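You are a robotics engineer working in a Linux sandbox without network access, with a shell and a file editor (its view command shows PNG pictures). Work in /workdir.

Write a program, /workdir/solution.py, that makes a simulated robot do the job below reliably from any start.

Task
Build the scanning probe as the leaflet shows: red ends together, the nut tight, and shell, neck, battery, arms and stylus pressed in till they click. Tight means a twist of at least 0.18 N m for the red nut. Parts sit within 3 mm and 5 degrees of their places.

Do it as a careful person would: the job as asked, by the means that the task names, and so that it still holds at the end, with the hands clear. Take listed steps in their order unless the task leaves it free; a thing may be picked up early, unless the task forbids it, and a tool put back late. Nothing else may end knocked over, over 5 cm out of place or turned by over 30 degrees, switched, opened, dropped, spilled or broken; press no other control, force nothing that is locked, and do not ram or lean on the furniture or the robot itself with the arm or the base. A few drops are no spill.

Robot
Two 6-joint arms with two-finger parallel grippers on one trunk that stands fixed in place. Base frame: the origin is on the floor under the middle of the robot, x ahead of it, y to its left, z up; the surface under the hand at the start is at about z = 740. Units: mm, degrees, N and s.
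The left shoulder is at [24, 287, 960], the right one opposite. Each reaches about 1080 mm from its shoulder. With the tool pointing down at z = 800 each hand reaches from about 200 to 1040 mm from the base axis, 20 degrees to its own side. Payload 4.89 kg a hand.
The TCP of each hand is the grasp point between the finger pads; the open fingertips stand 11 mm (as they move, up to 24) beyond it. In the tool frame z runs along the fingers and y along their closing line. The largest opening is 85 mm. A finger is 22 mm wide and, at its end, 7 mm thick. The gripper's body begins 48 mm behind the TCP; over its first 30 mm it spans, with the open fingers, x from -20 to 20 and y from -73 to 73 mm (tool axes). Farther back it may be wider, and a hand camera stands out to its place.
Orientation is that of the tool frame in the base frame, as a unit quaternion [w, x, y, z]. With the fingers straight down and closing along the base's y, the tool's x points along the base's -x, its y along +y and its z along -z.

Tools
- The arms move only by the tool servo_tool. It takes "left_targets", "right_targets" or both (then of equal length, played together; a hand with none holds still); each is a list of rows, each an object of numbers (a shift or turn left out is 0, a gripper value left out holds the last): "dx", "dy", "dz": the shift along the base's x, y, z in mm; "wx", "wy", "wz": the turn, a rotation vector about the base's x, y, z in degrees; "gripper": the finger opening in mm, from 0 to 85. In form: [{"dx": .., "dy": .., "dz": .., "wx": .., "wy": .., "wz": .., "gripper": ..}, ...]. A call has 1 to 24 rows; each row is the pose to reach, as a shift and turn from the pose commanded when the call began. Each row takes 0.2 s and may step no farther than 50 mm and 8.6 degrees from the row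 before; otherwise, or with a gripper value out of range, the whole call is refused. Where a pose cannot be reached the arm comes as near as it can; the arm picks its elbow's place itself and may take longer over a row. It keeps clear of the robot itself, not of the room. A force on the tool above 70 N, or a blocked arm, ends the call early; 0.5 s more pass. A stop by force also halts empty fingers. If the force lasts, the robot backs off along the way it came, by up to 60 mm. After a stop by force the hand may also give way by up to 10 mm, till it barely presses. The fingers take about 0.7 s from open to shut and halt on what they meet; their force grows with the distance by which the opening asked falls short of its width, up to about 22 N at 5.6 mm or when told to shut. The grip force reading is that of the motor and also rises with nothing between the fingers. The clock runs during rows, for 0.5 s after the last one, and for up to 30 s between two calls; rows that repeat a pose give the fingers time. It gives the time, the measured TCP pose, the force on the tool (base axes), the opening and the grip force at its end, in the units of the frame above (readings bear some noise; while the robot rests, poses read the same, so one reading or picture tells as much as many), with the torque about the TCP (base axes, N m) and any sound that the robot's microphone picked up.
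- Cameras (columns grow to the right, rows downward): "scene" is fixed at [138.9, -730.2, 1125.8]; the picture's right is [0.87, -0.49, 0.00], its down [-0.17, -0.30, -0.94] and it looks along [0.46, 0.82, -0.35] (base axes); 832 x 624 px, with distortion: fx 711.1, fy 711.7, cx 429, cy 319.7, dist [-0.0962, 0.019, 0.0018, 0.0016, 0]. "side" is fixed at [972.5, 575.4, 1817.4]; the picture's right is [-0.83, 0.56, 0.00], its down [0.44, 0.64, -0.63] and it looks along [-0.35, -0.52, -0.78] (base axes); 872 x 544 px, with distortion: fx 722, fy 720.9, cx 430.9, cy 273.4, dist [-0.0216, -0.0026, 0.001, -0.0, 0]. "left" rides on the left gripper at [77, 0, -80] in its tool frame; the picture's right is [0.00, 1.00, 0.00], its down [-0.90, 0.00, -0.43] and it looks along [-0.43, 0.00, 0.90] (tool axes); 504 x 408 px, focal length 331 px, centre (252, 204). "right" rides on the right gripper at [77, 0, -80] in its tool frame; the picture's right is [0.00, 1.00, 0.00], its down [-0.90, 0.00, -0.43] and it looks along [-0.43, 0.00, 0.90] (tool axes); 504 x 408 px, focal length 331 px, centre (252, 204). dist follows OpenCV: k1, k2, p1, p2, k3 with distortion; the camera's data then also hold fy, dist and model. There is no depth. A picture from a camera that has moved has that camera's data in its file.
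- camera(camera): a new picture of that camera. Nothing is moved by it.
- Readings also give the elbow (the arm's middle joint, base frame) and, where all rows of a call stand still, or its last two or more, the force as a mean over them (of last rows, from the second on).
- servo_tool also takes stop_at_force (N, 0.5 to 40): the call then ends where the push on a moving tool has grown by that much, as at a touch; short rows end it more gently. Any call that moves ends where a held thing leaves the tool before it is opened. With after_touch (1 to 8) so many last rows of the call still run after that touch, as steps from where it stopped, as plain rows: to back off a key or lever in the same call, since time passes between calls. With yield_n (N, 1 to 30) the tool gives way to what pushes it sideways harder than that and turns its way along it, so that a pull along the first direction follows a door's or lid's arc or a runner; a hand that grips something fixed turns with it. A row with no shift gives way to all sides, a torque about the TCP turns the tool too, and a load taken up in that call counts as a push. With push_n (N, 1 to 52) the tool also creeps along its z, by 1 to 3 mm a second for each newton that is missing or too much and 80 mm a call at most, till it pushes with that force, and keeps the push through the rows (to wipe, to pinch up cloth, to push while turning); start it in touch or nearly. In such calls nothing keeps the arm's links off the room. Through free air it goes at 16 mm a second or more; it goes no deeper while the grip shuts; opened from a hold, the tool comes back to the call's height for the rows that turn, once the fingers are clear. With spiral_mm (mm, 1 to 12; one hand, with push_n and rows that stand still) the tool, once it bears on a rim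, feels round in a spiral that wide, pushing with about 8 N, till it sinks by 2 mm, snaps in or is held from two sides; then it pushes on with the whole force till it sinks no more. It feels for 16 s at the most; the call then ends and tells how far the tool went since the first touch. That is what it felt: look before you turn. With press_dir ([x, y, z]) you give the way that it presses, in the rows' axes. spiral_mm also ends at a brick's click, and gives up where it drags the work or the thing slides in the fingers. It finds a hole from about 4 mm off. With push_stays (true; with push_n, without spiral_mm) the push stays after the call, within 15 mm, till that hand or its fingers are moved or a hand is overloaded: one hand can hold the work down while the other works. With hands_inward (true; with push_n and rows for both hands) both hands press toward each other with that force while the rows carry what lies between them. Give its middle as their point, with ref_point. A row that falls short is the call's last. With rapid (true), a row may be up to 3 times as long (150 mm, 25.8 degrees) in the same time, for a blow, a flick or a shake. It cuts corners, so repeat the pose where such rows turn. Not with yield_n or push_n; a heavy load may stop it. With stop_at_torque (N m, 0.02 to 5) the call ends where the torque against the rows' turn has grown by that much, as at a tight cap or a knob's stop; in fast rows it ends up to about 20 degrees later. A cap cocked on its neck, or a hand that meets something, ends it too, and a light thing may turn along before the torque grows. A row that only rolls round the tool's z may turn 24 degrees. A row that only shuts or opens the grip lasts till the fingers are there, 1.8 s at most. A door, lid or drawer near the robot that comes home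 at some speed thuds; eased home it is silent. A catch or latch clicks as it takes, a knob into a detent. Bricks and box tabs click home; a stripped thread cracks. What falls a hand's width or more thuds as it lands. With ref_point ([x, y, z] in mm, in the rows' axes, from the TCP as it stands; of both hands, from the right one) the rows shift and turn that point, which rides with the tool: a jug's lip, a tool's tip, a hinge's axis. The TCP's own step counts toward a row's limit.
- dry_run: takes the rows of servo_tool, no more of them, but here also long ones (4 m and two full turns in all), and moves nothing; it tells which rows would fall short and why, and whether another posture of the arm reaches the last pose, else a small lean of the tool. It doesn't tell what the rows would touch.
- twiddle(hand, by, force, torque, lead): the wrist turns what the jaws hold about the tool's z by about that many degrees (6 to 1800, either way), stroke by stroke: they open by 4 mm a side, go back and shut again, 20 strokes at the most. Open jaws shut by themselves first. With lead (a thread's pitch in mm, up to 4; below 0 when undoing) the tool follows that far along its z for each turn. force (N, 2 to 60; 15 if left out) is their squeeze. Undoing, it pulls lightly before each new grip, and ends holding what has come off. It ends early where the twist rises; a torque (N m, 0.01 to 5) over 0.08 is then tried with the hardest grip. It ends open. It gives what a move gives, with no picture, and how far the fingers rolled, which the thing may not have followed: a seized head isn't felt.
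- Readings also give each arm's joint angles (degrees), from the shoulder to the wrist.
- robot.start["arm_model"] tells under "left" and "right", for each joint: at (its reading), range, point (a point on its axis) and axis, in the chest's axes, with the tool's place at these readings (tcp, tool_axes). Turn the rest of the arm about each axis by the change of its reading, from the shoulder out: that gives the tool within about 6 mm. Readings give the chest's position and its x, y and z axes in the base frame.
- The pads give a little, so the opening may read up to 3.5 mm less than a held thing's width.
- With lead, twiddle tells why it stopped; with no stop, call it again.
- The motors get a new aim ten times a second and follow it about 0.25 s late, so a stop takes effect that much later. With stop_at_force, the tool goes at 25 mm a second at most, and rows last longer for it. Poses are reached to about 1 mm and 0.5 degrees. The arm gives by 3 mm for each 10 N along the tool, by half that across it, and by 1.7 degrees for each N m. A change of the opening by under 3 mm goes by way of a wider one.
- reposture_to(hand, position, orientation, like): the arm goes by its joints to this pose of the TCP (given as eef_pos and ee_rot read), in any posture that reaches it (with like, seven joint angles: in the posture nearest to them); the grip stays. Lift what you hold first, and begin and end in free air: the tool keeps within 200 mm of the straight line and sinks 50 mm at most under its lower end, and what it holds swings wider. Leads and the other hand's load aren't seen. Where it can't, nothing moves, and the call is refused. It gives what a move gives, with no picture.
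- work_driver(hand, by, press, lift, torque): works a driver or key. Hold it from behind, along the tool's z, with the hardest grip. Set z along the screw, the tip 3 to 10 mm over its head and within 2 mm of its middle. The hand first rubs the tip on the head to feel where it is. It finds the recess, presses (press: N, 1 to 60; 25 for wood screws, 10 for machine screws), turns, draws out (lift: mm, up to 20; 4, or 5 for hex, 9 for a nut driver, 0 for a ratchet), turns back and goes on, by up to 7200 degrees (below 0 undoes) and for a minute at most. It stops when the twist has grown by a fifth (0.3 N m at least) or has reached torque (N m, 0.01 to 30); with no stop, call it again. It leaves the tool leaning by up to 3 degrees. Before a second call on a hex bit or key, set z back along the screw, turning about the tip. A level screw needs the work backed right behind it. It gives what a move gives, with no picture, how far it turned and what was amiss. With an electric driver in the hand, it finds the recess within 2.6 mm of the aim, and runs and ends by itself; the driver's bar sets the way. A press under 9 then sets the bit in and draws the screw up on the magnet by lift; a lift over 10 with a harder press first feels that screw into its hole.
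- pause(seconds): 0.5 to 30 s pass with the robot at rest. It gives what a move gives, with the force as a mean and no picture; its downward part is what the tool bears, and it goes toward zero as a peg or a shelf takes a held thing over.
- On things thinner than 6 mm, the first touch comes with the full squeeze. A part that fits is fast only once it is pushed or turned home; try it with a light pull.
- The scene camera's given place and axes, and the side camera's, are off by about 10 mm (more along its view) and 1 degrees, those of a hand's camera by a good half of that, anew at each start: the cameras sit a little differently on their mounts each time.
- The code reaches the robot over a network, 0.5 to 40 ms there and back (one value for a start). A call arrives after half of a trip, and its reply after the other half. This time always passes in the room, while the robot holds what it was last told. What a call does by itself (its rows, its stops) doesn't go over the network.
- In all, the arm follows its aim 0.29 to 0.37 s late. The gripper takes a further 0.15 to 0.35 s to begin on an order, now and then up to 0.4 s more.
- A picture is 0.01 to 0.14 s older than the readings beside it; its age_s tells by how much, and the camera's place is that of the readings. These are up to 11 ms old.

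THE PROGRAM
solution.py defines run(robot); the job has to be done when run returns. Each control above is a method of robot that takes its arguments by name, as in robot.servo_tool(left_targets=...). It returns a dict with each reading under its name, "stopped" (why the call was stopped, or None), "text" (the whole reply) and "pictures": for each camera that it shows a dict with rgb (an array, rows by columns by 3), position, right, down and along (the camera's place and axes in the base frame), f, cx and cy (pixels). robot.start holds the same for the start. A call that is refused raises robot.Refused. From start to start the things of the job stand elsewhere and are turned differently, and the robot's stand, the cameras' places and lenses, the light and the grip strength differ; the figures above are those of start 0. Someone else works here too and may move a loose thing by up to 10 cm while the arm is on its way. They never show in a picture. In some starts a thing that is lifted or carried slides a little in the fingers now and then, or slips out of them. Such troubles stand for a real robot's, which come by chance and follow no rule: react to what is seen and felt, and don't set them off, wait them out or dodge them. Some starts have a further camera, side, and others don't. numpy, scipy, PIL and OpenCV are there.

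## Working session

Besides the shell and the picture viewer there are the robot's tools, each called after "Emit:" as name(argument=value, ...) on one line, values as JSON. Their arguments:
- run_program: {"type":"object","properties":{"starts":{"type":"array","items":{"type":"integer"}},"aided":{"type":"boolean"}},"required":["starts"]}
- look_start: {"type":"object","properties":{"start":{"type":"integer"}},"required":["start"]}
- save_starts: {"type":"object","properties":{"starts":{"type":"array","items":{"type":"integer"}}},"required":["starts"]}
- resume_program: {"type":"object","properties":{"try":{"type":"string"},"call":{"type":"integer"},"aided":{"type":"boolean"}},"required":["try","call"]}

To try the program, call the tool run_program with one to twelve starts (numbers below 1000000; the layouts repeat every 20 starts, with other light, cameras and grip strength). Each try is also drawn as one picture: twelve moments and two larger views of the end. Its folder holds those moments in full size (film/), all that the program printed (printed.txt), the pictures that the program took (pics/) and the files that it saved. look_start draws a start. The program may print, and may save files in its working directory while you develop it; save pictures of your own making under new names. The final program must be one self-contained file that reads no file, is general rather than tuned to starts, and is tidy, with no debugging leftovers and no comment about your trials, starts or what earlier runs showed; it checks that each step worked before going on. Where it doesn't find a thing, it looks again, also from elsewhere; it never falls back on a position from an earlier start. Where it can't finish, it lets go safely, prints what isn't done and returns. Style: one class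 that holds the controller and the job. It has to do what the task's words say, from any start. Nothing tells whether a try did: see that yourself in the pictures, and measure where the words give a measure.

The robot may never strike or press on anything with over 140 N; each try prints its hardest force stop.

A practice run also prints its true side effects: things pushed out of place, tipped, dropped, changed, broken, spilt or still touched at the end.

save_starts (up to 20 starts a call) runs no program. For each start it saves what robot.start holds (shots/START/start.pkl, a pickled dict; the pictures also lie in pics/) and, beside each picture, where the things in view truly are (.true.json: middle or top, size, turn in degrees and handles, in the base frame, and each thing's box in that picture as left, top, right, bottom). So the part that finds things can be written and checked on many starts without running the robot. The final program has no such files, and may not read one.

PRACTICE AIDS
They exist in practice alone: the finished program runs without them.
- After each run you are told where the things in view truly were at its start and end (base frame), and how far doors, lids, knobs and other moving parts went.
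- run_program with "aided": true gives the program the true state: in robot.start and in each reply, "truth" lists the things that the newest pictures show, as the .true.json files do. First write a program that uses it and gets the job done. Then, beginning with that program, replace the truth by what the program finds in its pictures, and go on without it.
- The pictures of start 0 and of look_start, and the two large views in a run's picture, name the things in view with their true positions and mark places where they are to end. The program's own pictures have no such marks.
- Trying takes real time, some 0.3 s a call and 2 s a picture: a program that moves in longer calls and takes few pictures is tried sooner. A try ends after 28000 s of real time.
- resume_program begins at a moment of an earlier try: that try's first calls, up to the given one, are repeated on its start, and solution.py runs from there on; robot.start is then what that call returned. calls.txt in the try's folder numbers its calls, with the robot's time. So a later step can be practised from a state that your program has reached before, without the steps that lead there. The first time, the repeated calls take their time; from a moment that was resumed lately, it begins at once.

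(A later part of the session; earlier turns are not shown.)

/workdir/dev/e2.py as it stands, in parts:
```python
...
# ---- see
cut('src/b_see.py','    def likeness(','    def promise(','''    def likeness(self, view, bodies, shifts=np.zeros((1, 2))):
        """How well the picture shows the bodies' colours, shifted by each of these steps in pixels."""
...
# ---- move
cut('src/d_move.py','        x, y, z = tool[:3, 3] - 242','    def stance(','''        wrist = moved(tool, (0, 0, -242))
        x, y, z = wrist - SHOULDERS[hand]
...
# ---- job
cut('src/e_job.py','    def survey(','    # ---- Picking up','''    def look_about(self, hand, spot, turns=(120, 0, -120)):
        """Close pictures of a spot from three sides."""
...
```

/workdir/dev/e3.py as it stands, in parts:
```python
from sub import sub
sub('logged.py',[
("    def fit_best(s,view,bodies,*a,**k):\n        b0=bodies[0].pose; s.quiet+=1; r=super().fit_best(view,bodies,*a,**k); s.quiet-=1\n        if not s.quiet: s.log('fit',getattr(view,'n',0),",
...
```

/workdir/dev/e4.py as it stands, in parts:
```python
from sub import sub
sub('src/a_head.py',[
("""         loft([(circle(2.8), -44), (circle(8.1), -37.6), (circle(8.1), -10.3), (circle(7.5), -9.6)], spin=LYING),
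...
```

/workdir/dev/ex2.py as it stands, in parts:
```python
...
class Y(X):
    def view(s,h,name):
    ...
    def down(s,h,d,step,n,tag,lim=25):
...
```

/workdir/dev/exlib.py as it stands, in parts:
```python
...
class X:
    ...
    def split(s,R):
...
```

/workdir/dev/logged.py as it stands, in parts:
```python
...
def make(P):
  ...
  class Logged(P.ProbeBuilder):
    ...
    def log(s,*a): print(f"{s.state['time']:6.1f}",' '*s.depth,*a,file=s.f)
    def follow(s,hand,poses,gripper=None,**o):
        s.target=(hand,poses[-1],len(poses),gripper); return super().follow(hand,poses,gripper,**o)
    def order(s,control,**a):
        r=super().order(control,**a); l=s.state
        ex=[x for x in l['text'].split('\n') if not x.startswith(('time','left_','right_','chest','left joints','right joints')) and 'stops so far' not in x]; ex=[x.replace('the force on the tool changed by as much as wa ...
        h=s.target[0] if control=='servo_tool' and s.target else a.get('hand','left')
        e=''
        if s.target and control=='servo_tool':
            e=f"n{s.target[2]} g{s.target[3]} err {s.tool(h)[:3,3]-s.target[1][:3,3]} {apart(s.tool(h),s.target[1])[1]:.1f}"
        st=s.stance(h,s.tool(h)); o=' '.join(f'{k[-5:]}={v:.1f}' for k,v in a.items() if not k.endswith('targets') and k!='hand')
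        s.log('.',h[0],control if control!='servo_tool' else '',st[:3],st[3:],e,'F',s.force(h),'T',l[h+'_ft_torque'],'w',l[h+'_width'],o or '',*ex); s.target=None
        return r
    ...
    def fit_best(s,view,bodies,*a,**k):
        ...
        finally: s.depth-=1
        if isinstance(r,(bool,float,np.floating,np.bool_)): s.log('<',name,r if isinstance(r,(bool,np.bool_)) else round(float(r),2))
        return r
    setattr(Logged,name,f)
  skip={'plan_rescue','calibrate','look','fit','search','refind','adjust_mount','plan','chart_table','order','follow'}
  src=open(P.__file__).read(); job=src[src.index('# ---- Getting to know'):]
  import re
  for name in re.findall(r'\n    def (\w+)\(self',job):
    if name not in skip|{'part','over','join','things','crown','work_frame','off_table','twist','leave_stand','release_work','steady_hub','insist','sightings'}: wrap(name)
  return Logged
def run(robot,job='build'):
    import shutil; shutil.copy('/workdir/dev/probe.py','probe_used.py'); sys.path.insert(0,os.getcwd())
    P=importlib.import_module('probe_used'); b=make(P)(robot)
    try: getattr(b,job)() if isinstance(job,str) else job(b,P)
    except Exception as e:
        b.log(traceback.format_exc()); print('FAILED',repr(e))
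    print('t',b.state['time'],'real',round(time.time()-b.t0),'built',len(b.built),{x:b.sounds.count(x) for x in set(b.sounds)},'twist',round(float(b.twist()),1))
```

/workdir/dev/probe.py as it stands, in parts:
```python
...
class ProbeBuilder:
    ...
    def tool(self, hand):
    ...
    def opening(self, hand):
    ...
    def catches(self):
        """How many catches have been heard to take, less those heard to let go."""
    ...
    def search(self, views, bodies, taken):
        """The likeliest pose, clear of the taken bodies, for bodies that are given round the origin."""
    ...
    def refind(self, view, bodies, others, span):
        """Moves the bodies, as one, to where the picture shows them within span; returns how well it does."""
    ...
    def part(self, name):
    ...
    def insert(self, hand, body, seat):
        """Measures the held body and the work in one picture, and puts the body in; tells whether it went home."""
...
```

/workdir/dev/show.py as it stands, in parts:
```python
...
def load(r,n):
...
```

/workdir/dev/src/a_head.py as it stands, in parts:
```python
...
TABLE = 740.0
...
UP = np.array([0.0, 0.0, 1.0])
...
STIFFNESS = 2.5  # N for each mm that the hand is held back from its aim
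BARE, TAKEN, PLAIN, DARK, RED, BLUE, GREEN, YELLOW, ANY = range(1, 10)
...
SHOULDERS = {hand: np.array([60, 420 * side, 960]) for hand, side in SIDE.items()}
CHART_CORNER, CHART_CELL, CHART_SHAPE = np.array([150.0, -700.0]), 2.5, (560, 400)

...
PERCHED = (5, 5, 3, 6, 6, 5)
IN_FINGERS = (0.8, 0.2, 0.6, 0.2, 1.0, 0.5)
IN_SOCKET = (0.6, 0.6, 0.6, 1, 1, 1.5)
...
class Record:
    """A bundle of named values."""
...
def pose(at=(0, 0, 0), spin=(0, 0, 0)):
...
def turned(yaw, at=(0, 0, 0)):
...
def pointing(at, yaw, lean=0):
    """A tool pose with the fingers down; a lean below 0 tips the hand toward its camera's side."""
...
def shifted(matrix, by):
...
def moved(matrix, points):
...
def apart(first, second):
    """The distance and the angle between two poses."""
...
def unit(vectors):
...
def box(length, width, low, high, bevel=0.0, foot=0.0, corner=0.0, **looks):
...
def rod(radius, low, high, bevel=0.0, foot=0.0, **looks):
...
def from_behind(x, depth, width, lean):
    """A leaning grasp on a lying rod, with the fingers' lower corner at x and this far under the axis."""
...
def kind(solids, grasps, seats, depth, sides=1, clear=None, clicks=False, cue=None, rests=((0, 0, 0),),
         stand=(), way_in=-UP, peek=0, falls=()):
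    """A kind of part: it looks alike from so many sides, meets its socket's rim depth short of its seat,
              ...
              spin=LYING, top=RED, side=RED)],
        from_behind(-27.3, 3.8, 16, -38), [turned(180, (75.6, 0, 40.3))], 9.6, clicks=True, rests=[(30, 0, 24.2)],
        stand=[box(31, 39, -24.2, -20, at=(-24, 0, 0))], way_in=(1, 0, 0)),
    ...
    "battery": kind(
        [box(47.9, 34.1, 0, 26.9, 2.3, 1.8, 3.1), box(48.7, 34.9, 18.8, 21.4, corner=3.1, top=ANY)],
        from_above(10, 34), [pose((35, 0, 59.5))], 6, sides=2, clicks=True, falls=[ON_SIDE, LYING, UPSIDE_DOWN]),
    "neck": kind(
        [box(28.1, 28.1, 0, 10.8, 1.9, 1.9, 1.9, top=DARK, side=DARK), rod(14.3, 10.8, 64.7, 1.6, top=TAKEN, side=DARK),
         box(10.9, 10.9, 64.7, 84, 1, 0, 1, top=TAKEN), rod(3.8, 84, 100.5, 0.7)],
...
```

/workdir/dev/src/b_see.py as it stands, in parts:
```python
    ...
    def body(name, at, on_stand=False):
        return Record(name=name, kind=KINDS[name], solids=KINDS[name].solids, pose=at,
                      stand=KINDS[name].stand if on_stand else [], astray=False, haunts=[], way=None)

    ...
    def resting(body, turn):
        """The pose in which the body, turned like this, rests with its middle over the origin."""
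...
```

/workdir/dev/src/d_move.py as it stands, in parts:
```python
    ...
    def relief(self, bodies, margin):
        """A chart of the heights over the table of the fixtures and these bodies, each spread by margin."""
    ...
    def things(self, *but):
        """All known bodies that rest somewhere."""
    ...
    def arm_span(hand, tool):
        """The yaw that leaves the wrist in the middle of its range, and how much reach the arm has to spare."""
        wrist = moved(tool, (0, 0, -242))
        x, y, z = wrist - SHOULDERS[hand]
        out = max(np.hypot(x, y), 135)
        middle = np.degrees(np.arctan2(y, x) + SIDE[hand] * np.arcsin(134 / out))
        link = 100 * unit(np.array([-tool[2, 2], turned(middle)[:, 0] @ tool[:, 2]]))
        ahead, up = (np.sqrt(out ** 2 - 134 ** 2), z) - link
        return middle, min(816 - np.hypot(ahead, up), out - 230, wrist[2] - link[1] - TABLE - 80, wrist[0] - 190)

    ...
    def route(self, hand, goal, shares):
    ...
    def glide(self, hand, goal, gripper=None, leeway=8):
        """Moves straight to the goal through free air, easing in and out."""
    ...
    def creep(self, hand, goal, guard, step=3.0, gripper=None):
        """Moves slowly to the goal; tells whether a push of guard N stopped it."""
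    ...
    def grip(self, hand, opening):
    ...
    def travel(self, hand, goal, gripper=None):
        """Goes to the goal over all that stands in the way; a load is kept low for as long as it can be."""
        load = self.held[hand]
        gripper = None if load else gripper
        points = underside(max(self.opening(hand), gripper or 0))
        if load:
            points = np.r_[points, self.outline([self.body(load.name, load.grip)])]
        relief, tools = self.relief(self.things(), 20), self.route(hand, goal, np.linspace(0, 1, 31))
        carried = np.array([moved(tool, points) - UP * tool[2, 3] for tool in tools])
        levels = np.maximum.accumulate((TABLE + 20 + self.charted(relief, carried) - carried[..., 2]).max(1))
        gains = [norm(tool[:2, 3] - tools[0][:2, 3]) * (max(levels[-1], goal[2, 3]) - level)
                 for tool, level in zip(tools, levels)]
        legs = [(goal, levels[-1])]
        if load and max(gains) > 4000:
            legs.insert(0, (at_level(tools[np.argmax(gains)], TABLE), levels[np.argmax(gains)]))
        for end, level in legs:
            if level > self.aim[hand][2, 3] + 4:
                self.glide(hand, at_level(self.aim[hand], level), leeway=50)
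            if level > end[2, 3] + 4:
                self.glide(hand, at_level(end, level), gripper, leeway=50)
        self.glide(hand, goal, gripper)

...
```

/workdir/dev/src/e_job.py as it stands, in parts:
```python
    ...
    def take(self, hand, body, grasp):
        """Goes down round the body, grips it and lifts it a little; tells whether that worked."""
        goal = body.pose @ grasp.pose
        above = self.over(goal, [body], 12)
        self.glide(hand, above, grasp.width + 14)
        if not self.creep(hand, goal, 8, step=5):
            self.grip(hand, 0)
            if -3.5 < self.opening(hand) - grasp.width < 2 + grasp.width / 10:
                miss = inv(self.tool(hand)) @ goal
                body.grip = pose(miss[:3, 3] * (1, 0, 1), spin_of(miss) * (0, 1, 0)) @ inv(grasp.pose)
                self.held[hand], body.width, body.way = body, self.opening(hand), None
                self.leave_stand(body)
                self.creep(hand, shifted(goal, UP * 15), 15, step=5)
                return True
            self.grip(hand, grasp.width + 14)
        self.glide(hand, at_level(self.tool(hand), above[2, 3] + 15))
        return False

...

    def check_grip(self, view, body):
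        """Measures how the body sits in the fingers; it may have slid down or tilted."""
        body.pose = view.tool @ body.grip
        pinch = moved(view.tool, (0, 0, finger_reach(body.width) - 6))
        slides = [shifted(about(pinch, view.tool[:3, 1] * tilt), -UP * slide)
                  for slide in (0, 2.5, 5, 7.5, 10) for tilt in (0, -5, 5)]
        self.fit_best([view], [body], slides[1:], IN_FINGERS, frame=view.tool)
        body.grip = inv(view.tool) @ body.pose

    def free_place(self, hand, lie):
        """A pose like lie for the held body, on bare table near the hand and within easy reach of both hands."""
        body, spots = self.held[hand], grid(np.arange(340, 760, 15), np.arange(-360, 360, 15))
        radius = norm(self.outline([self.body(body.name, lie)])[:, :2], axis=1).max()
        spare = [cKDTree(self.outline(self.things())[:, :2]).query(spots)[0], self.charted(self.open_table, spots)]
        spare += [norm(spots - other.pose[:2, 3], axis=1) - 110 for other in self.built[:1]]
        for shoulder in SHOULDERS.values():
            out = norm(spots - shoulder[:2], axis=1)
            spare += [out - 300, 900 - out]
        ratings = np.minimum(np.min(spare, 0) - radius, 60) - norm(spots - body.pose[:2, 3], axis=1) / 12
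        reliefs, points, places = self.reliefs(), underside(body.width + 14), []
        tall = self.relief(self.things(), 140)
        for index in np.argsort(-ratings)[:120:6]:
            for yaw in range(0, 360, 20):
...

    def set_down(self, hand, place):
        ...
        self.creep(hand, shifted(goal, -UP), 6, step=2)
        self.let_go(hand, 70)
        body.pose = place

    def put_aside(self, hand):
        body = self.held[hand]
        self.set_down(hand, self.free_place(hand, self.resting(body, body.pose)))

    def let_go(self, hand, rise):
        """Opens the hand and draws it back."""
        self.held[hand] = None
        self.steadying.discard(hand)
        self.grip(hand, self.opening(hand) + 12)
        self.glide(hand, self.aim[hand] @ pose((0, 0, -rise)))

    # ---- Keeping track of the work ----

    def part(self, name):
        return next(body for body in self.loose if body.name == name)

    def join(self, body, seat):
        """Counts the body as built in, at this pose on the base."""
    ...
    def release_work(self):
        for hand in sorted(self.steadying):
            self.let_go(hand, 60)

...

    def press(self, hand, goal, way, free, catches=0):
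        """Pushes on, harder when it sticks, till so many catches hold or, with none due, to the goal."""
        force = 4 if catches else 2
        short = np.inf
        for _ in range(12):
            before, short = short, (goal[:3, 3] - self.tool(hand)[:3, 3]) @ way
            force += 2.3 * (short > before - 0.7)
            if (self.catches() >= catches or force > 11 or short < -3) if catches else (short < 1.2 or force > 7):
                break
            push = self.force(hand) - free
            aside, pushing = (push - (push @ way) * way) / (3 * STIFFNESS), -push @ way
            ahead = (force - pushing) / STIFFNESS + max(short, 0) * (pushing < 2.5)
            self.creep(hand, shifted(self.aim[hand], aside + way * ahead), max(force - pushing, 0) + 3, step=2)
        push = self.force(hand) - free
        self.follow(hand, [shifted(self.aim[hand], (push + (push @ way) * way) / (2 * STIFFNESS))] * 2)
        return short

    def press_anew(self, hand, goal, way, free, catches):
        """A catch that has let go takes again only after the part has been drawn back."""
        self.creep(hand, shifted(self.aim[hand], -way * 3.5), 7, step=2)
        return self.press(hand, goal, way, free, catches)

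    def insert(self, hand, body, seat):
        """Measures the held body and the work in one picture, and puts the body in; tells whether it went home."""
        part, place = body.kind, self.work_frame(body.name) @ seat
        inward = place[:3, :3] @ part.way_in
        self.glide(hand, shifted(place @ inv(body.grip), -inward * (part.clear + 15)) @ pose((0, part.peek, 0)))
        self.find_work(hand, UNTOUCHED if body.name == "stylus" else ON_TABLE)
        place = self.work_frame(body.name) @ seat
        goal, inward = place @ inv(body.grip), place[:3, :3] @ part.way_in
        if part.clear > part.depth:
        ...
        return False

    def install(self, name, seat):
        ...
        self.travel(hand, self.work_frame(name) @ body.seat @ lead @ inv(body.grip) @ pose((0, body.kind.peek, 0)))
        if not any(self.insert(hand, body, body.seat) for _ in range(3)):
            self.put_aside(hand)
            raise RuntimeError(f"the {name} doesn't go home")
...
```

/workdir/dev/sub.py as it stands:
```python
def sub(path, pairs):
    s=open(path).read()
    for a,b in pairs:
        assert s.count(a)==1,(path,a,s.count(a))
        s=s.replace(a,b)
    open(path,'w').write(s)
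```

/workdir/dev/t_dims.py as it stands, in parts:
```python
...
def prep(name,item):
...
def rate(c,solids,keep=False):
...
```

View /tmp/m.png

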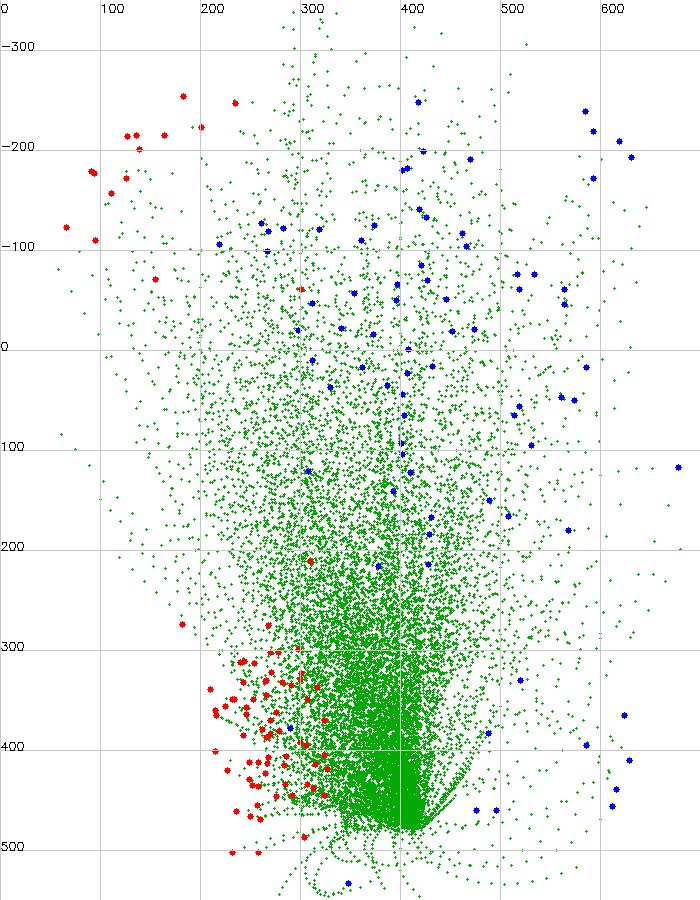

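```bash
cd /workdir/dev; cat > t_dry2.py <<'EOF'
from show import *
import re
D=pickle.load(open('/workdir/runs/016_start0/dry.pkl','rb')); b,_=load('015_start138',1)
def feat(hand,tool):
    wrist = moved(tool, (0, 0, -242)); x, y, z = wrist - SHOULDERS[hand]; out = max(np.hypot(x, y), 135)
    middle = np.degrees(np.arctan2(y, x) + SIDE[hand] * np.arcsin(134 / out))
    link = 100 * unit(np.array([-tool[2, 2], turned(middle)[:, 0] @ tool[:, 2]]))
    ahead, up = (np.sqrt(out ** 2 - 134 ** 2), z) - link
    return ahead,up,out,z,wrist[0]
G,B=[],[]
for h,p,t in D:
    m=re.search(r'\(row (\d+): ([^;]*)',t); k=int(m[1])-1 if m else 24
    G+=[feat(h,x) for x in p[:k]]
    if m and "robot's body" in m[2]: B.append(feat(h,p[k]))
G,B=np.array(G),np.array(B)
for nm,f in (('ahead',lambda A:A[:,0]),('out',lambda A:A[:,2]),('hypot',lambda A:np.hypot(A[:,0],A[:,1])),('3d',lambda A:np.hypot(A[:,2],A[:,3]))):
    print(nm,np.percentile(f(B),[0,25,50,75,85,90,95,100]).round(),'good',np.percentile(f(G),[0,.1,1,3,10]).round())
print(B[np.hypot(B[:,0],B[:,1])>170].round())
for t,nm in ((pointing((382.1,-201.1,820.6),11,-37),'140'),(pointing((480,-386,790),0,-45),'sty'),(pointing((480,-386,840),0,-45),'sty up'),(pointing((530,-386,790),0,-45),'sty'),(pointing((420,-480,1020),0),'park'),(pointing((380,-460,1050),0,14),'further')): print(nm,np.round(feat('right',t)))
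EOF
python3 t_dry2.py; python3 - <<'EOF'
import sys; sys.path.insert(0,'/workdir/dev')
import glob,json
S=set()
for n in range(20):
    for f in glob.glob(f'/workdir/shots/{n}/pics/*scene*.true.json'):
        T=json.load(open(f)); T=T if isinstance(T,list) else T.get('things',T)
        for t in T:
            if 'stylus' in t['name']: S.add(tuple(t['centre'][:2]))
print(sorted(S))
EOF
```

```text
ahead [-11.  48.  80. 118. 132. 141. 295. 465.] good [  5.  39.  75. 106. 147.]
out [157. 198. 220. 251. 262. 267. 413. 578.] good [170. 191. 217. 244. 279.]
hypot [133. 144. 149. 185. 222. 255. 338. 466.] good [146. 154. 172. 197. 239.]
3d [240. 264. 272. 279. 291. 315. 423. 578.] good [253. 266. 288. 307. 345.]
[[ 85. 245. 226. 219. 286.]
 [ 68. 189. 215. 179. 258.]
 [ 36. 231. 191. 222. 232.]
 [ 47. 191. 199. 191. 259.]
 [ 57. 222. 206. 222. 254.]
 [202.  95. 326.  64. 311.]
 [ 56. 199. 206. 199. 266.]
 [ 73. 183. 218. 175. 277.]
 [387.  19. 500.  52. 156.]
 [-11. 185. 157. 222. 216.]
 [ 59. 175. 208. 166. 268.]
 [417.  38. 530.   9.  96.]
 [ 22. 178. 181. 178. 236.]
 [465.  26. 578.   5. 112.]
 [ 96. 264. 234. 236. 293.]
 [ 39. 217. 193. 217. 252.]
 [ 32. 172. 187. 193. 243.]
 [424. -20. 538.   3. 302.]
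 [ 51. 249. 201. 230. 257.]
 [ -2. 196. 166. 196. 217.]
 [125. 259. 257. 227. 301.]]
140 [145.  -6. 262.  54. 239.]
sty [139. -66. 251.   1. 309.]
sty up [139. -16. 251.  51. 309.]
sty [196. -67. 301.   1. 359.]
park [239. 302. 365. 302. 420.]
further [259. 347. 381. 325. 439.]
[(484.0, -386.0), (484.0, -336.0), (534.0, -386.0), (534.0, -336.0), (534.0, -286.0), (534.0, -236.0), (534.0, -186.0), (584.0, -236.0), (584.0, -186.0), (634.0, -386.0), (634.0, -336.0), (634.0, -236.0), (684.0, -236.0), (684.0, -186.0)]
```

```bash
cd /workdir/dev; cp -r src src_v3; cat > e5.py <<'EOF'
from sub import sub
def cut(path,start,end,new):
    s=open(path).read(); i=s.index(start); j=s.index(end,i); open(path,'w').write(s[:i]+new+s[j:])
sub('src/a_head.py',[
("IN_FINGERS = (0.8, 0.2, 0.6, 0.2, 1.0, 0.5)","IN_FINGERS = (0.8, 0.5, 0.6, 0.2, 1.0, 0.5)"),
("from_behind(-27.3, 3.8, 16, -38)","from_behind(-27.9, 3.5, 16, -39.5)"),
("box(48.7, 34.9, 18.8, 21.4, corner=3.1, top=ANY)","box(48.7, 34.9, 18.8, 21.4, corner=3.1, top=ANY, creases=[1])"),
("CHART_CORNER, CHART_CELL","WRIST = (0, 0, -242)  # in the tool frame\nCHART_CORNER, CHART_CELL"),
])
sub('src/b_see.py',[("astray=False, haunts=[], way=None)","astray=False, haunts=[], way=None, home=None)")])
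sub('src/d_move.py',[
("        wrist = moved(tool, (0, 0, -242))\n","        wrist = moved(tool, WRIST)\n"),
("        return middle, min(816 - np.hypot(ahead, up), out - 230, wrist[2] - link[1] - TABLE - 80, wrist[0] - 190)",
 "        stretch, height = np.hypot(ahead, up), wrist[2] - link[1] - TABLE\n        return middle, min(816 - stretch, stretch - 150, out - 245, height - 80, wrist[0] - 190)"),
("""        load = self.held[hand]
        gripper = None if load else gripper
""","""        load, tools = self.held[hand], self.route(hand, goal, np.linspace(0, 1, 31))
        outs = [norm((moved(tool, WRIST) - SHOULDERS[hand])[:2]) for tool in tools]
        if min(outs) + 2 < min(outs[0], outs[-1], 280):
            self.travel(hand, shifted(tools[np.argmin(outs)], (100, 0, 0)), gripper)
            tools = self.route(hand, goal, np.linspace(0, 1, 31))
        gripper = None if load else gripper
"""),
("        relief, tools = self.relief(self.things(), 20), self.route(hand, goal, np.linspace(0, 1, 31))\n","        relief = self.relief(self.things(), 20)\n"),
('"""Goes to the goal over all that stands in the way; a load is kept low for as long as it can be."""','"""Goes to the goal round the shoulder and over all else; a load is kept low for as long as it can be."""'),
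])
E='src/e_job.py'
cut(E,"    def check_grip(","    def free_place(",'''    def check_grip(self, view, body):
        """Measures how the body sits in the fingers; all but a thin one would show it if they had slid down."""
        body.pose = view.tool @ body.grip
        slides = [pose(-UP * slide) for slide in (2.5, 5, 7.5, 10) if body.width > 6]
        self.fit_best([view], [body], slides, IN_FINGERS, frame=view.tool, favour=1.25)
        body.grip = inv(view.tool) @ body.pose

''')
cut(E,"    def put_aside(","    # ---- Keeping track",'''    def put_aside(self, hand):
        """Sets the held body down; one that could roll away goes back on its stand."""
        body = self.held[hand]
        if body.kind.way_in[0] and body.home is not None:
            self.set_down(hand, body.home)
            body.stand = body.kind.stand
        else:
            self.set_down(hand, self.free_place(hand, self.resting(body, body.pose)))

    def let_go(self, hand, way=None):
        """Opens the hand and draws it back, along its fingers unless a way is given."""
        self.held[hand] = None
        self.steadying.discard(hand)
        self.grip(hand, self.opening(hand) + 12)
        self.glide(hand, shifted(self.aim[hand], 65 * (-self.aim[hand][:3, 2] if way is None else way)), leeway=25)

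''')
cut(E,"    def press(self","    def insert(",'''    def press(self, hand, goal, way, free, catches=0):
        """Pushes on, harder when it sticks, till so many catches hold or, with none due, till it bears at the goal."""
        force, limit = (4, 11) if catches else (2, 7)
        short = np.inf
        for _ in range(14):
            before, short = short, (goal[:3, 3] - self.tool(hand)[:3, 3]) @ way
            push = self.force(hand) - free
            aside, pushing = (push - (push @ way) * way) / (3 * STIFFNESS), -push @ way
            force += 2.3 * (short > before - 0.7 and (pushing > 1 or bool(self.state["stopped"])))
            if (self.catches() >= catches if catches else short < 1.2 and pushing > 1) or force > limit or short < -8:
                break
            ahead = max((force - pushing) / STIFFNESS + max(short, 0) * (pushing < 2.5), 1.2 * (pushing < 1))
            self.creep(hand, shifted(self.aim[hand], aside + way * ahead), max(force - pushing, 0) + 3, step=2)
        push = self.force(hand) - free
        self.follow(hand, [shifted(self.aim[hand], (push + (push @ way) * way) / (2 * STIFFNESS))] * 2)
        return short

    def press_anew(self, hand, goal, way, free, catches):
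        """Draws back and presses again; the stylus is left in place meanwhile, as the fingers may meet the nose."""
        body, back = self.held[hand], -3.5 * way
        if body and body.name == "stylus":
            self.grip(hand, body.width + 5)
            self.creep(hand, shifted(self.aim[hand], back), 7, step=2)
            self.grip(hand, 0)
            body.grip = inv(self.tool(hand)) @ shifted(body.pose, -back)
            return self.press(hand, shifted(goal, back), way, free, catches)
        self.creep(hand, shifted(self.aim[hand], back), 7, step=2)
        return self.press(hand, goal, way, free, catches)

''')
sub(E,[
("                wrist = moved(tool, (0, 0, -242))","                wrist = moved(tool, WRIST)"),
("        self.let_go(hand, 70)\n        body.pose = place","        self.let_go(hand, UP)\n        body.pose = place"),
("""                self.held[hand], body.width, body.way = body, self.opening(hand), None
""","""                self.held[hand], body.width, body.way = body, self.opening(hand), None
                body.home = body.pose if body.stand else None
"""),
("for _ in range(3)):\n            self.put_aside","for _ in range(2)):\n            self.put_aside"),
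])
s=open(E).read().replace("self.let_go(hand, 70)","self.let_go(hand)").replace("self.let_go(hand, 60)","self.let_go(hand)"); open(E,'w').write(s)
sub('logged.py',[("'insist','sightings'}","'insist','sightings','let_go'}")])
EOF
python3 e5.py; sh mk.sh; python3 -c "import probe, logged; logged.make(probe); print('ok')"; OMP_NUM_THREADS=1 timeout 570 python3 t_grip2.py 011 012 014 015 | grep -v "015_start1.*', 2[12])"
```

```text
ok
camera 15 local [0.5  0.73 0.85] any/local [0.79 0.82 1.63] slide/local [0.42 0.7  1.63] dz 0.09 0.27 ang [0.27 0.49]
    ('012_start127', 24) 0.50 best 0.82 slide 2.5 tilt 0 pure 0.82 2.5 truth [-0.8  0.7 -3.3] 90
board 15 local [0.41 0.47 0.53] any/local [1.05 1.36 1.51] slide/local [0.98 1.31 1.45] dz 0.06 0.09 ang [0.24 0.38]
    ('011_start122', 21) 0.49 best 0.58 slide 5 tilt -5 pure 0.57 5 truth [-1.5 -0.3 -0.5] 90
    ('011_start123', 21) 0.41 best 0.50 slide 2.5 tilt -5 pure 0.37 7.5 truth [ 0.8  0.7 -0.5] 90
    ('014_start135', 21) 0.47 best 0.71 slide 7.5 tilt 5 pure 0.68 10 truth [ 0.4 -0.2 -0. ] 90
shell 14 local [0.38 0.43 0.49] any/local [0.88 0.99 1.1 ] slide/local [0.87 0.99 1.1 ] dz -0.22 0.28 ang [0.38 1.01]
stylus 9 local [0.79 0.79 0.83] any/local [0.67 0.79 0.85] slide/local [0.44 0.6  0.85] dz -0.12 0.26 ang [0.27 0.56]
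arm 44 local [0.43 0.57 0.63] any/local [0.93 1.04 1.19] slide/local [0.52 0.67 1.02] dz 0.68 0.45 ang [0.66 0.79]
    ('014_start134', 73) 0.56 best 0.66 slide 2.5 tilt 5 pure 0.30 5 truth [-0.7 -0.4 -0.7] 90
    ('015_start138', 49) 0.60 best 0.70 slide 2.5 tilt 5 pure 0.51 2.5 truth [ 0.9  0.6 -0.9] 90
    ('015_start139', 58) 0.43 best 0.47 slide 5 tilt 5 pure 0.43 5 truth [ 1.   0.8 -3.3] 1
nut 12 local [0.8  0.84 0.87] any/local [0.96 1.   1.01] slide/local [0.96 1.   1.01] dz 0.06 0.21 ang [0.41 0.67]
laser 15 local [0.68 0.7  0.78] any/local [0.86 1.08 1.1 ] slide/local [0.71 0.8  0.84] dz 0.17 0.21 ang [0.39 0.83]
hub 12 local [0.74 0.78 0.81] any/local [0.59 0.87 0.92] slide/local [0.26 0.87 0.92] dz 0.51 0.24 ang [0.45 0.9 ]
battery 13 local [0.49 0.62 0.7 ] any/local [0.9 1.  1.5] slide/local [0.67 0.94 1.5 ] dz 0.33 0.16 ang [0.55 2.17]
    ('015_start141', 37) 0.49 best 0.73 slide 5 tilt 0 pure 0.73 5 truth [ 0.8  1.4 -4.9] 90
neck 14 local [0.46 0.51 0.67] any/local [0.87 0.98 1.11] slide/local [0.8  0.98 1.11] dz 0.02 0.24 ang [0.17 0.24]
    ('015_start141', 30) 0.46 best 0.51 slide 2.5 tilt 0 pure 0.51 2.5 truth [ 0.2 -0.2 -0.8] 90
```

```bash
cd /workdir/dev; cat > t_dims2.py <<'EOF'
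import t_dims as T
from t_dims import *
from t_grip2 import items as handitems
def battery(d):
    return [box(d['L'], d['W'], 0, d['H'], d['hb'], d['hbf'], d['c']), box(d['bL'], d['bW'], d['z0'], d['z1'], corner=d['bc'], creases=d['cre'])]
BAT=dict(L=47.9,W=34.1,H=26.9,hb=2.3,hbf=1.8,c=3.1,bL=48.7,bW=34.9,z0=18.8,z1=21.4,bc=3.1,cre=[1])
def neck(d):
    return [box(d['F'], d['F'], 0, d['f'], 1.9, 1.9, 1.9), rod(d['br'], d['f'], d['z1'], d['hb']), box(d['P'], d['P'], d['z1'], d['z2'], d['hbp'], 0, 1), rod(d['sr'], d['z2'], d['z3'], 0.7)]
NECK=dict(F=28.1,f=10.8,br=14.3,z1=64.7,hb=1.6,P=10.9,z2=84,hbp=1,sr=3.8,z3=100.5)
def total(d): return np.mean([rate(c,MODEL(d))[0] for c in C])
if __name__=='__main__':
    name=sys.argv[1]; MODEL,d={'battery':(battery,BAT),'neck':(neck,NECK)}[name]; d={**d,**eval(sys.argv[2])} if len(sys.argv)>2 else d
    it=[(r,n,'hand') for r,n,k in handitems(['011','012','014','015']) if k==name and (r,n)!=('015_start141',37)]
    C=[prep(name,i) for i in it]
    for r,n,_ in it[::2]+it[1::4]:
        b,v=load(r,n-1); body=b.part(name); b.refind(v,[body],b.things(body),12); C.append(Record(b=b,v=v,body=body,slack=ON_TABLE,frame=None,k='rack'))
    print(len(C),total(d),flush=True)
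    with mp.Pool(2) as p:
        for step in (0.6,0.4,0.25,0.25,0.15):
            for k in d:
                if k=='cre': continue
                vals=[max(d[k]+s*step*(0.5 if k[-1]=='r' else 1),.05) for s in (-1,0,1)]
                sc=p.map(total,[{**d,k:x} for x in vals]); d[k]=round(float(vals[np.argmax(sc)]),2)
        print(round(max(sc),3),d,flush=True)
    for k in ('hand','rack'):
        R=[rate(c,MODEL(d),True) for c in C if c.k==k]; print(k,np.round([r[1] for r in R],2),np.mean([r[2] for r in R],0).round(2),np.std([r[2] for r in R],0).round(2),np.round([apart(c.fitted.pose,c.body.pose)[1] for c in C if c.k==k],1))
EOF
export OMP_NUM_THREADS=1; python3 t_dims2.py battery; python3 t_dims2.py battery "{'cre':[]}"; python3 t_dims2.py neck
```

```text
21 0.5841002475913093
0.685 {'L': 48.3, 'W': 34.25, 'H': 26.65, 'hb': 2.7, 'hbf': 1.2, 'c': 3.25, 'bL': 48.65, 'bW': 34.9, 'z0': 17.95, 'z1': 21.6, 'bc': 3.1, 'cre': [1]}
hand [0.62 0.89 0.4  0.88 0.88 0.88 0.85 0.83 0.87 0.28 0.84 0.64] [-0.03 -0.09  0.33] [0.45 0.4  0.23] [0.1 0.2 1.2 0.1 0.3 0.2 0.3 0.1 0.4 0.2 0.3 0.1]
rack [0.92 0.86 0.85 0.86 0.9  0.89 0.86 0.94 0.81] [ 0.31 -0.01 -0.  ] [0.08 0.03 0.  ] [0.  0.  0.  0.1 0.  0.  0.  0.  0. ]
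21 0.6789828392032158
0.688 {'L': 47.75, 'W': 34.1, 'H': 26.9, 'hb': 2.3, 'hbf': 1.4, 'c': 3.1, 'bL': 48.85, 'bW': 34.9, 'z0': 18.8, 'z1': 21.6, 'bc': 3.1, 'cre': []}
hand [0.57 0.88 0.84 0.88 0.89 0.87 0.86 0.86 0.84 0.13 0.89 0.45] [-0.21 -0.09  0.3 ] [0.57 0.41 0.25] [0.1 0.3 0.4 0.2 0.4 0.2 0.2 0.1 0.4 0.1 0.2 2.1]
rack [0.93 0.84 0.87 0.87 0.89 0.91 0.93 0.94 0.83] [ 0.04 -0.01 -0.  ] [0.03 0.02 0.  ] [0.  0.1 0.  0.  0.  0.  0.  0.  0. ]
25 0.4981005849315312
0.538 {'F': 28.1, 'f': 12.05, 'br': 14.3, 'z1': 64.7, 'hb': 2.85, 'P': 10.9, 'z2': 84.35, 'hbp': 0.75, 'sr': 3.72, 'z3': 100.25}
hand [0.48 0.57 0.69 0.37 0.57 0.67 0.7  0.61 0.67 0.65 0.62 0.54 0.52 0.42] [-0.12  0.02  0.01] [0.43 0.34 0.12] [0.2 0.2 0.3 0.7 0.3 0.2 0.2 0.2 0.1 0.3 0.1 0.1 0.2 0.2]
rack [0.81 0.82 0.74 0.78 0.77 0.77 0.83 0.79 0.85 0.83 0.82] [ 0.1  -0.05 -0.  ] [0.07 0.05 0.  ] [0.3 1.6 1.6 0.  0.4 0.3 0.6 0.2 0.5 0.  2. ]
```

```bash
cd /workdir/dev; cat > e6.py <<'EOF'
from sub import sub
sub('src/a_head.py',[
("[box(47.9, 34.1, 0, 26.9, 2.3, 1.8, 3.1), box(48.7, 34.9, 18.8, 21.4, corner=3.1, top=ANY, creases=[1])]","[box(48.1, 34.2, 0, 26.8, 2.6, 1.3, 3.2), box(48.7, 34.9, 18, 21.6, corner=3.1, top=ANY, creases=[1])]"),
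("rod(14.3, 10.8, 64.7, 1.6, top=TAKEN","rod(14.3, 10.8, 64.7, 2.5, top=TAKEN"),
])
sub('logged.py',[
("        s.target=(hand,poses[-1],len(poses),gripper); return super().follow(hand,poses,gripper,**o)\n",
"""        s.target=(hand,poses[-1],len(poses),gripper); b=s.held[hand]
        if b is not s.carried[0] and (b or hand==s.carried[2]): s.carried=(b,s.state['time'],hand)
        if b and s.drops.get(b.name) and not o and gripper is None and len(poses)>3:
            k=int((s.drops[b.name][0]-(s.state['time']-s.carried[1]))/0.2)
            if k<len(poses)-2: s.drops[b.name].pop(0); s.drop=(max(k,0),b.width+9); s.log('DROP',b.name,'z',round(poses[max(k,0)][2,3]-740))
        return super().follow(hand,poses,gripper,**o)
    drops={}; drop=None; carried=(None,0,None)
"""),
("        r=super().order(control,**a); l=s.state\n",
"""        if s.drop:
            k,w=s.drop; s.drop=None; key=[x for x in a if x.endswith('targets')][0]
            for row in a[key][k:]: row['gripper']=float(w)
            super().order(control,**a); super().order('pause',seconds=0.7); r=super().order(control,**{key:[{'gripper':0.0}]})
        else: r=super().order(control,**a)
        l=s.state
"""),
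("    try: getattr(b,job)()","    n=int(os.getcwd().split('start')[-1]) if 'start' in os.getcwd() else 0\n    if 5000<=n<6000:\n        rng=np.random.default_rng(n); b.drops={k:[rng.uniform(2.5,9)] for k in P.KINDS if rng.random()<0.55}; b.log(b.drops)\n    try: getattr(b,job)()"),
])
EOF
python3 e6.py; sh mk.sh; python3 -c "import probe, logged; logged.make(probe); print('ok')"; cp wrapper.py ../solution.py
```

```text
ok
```

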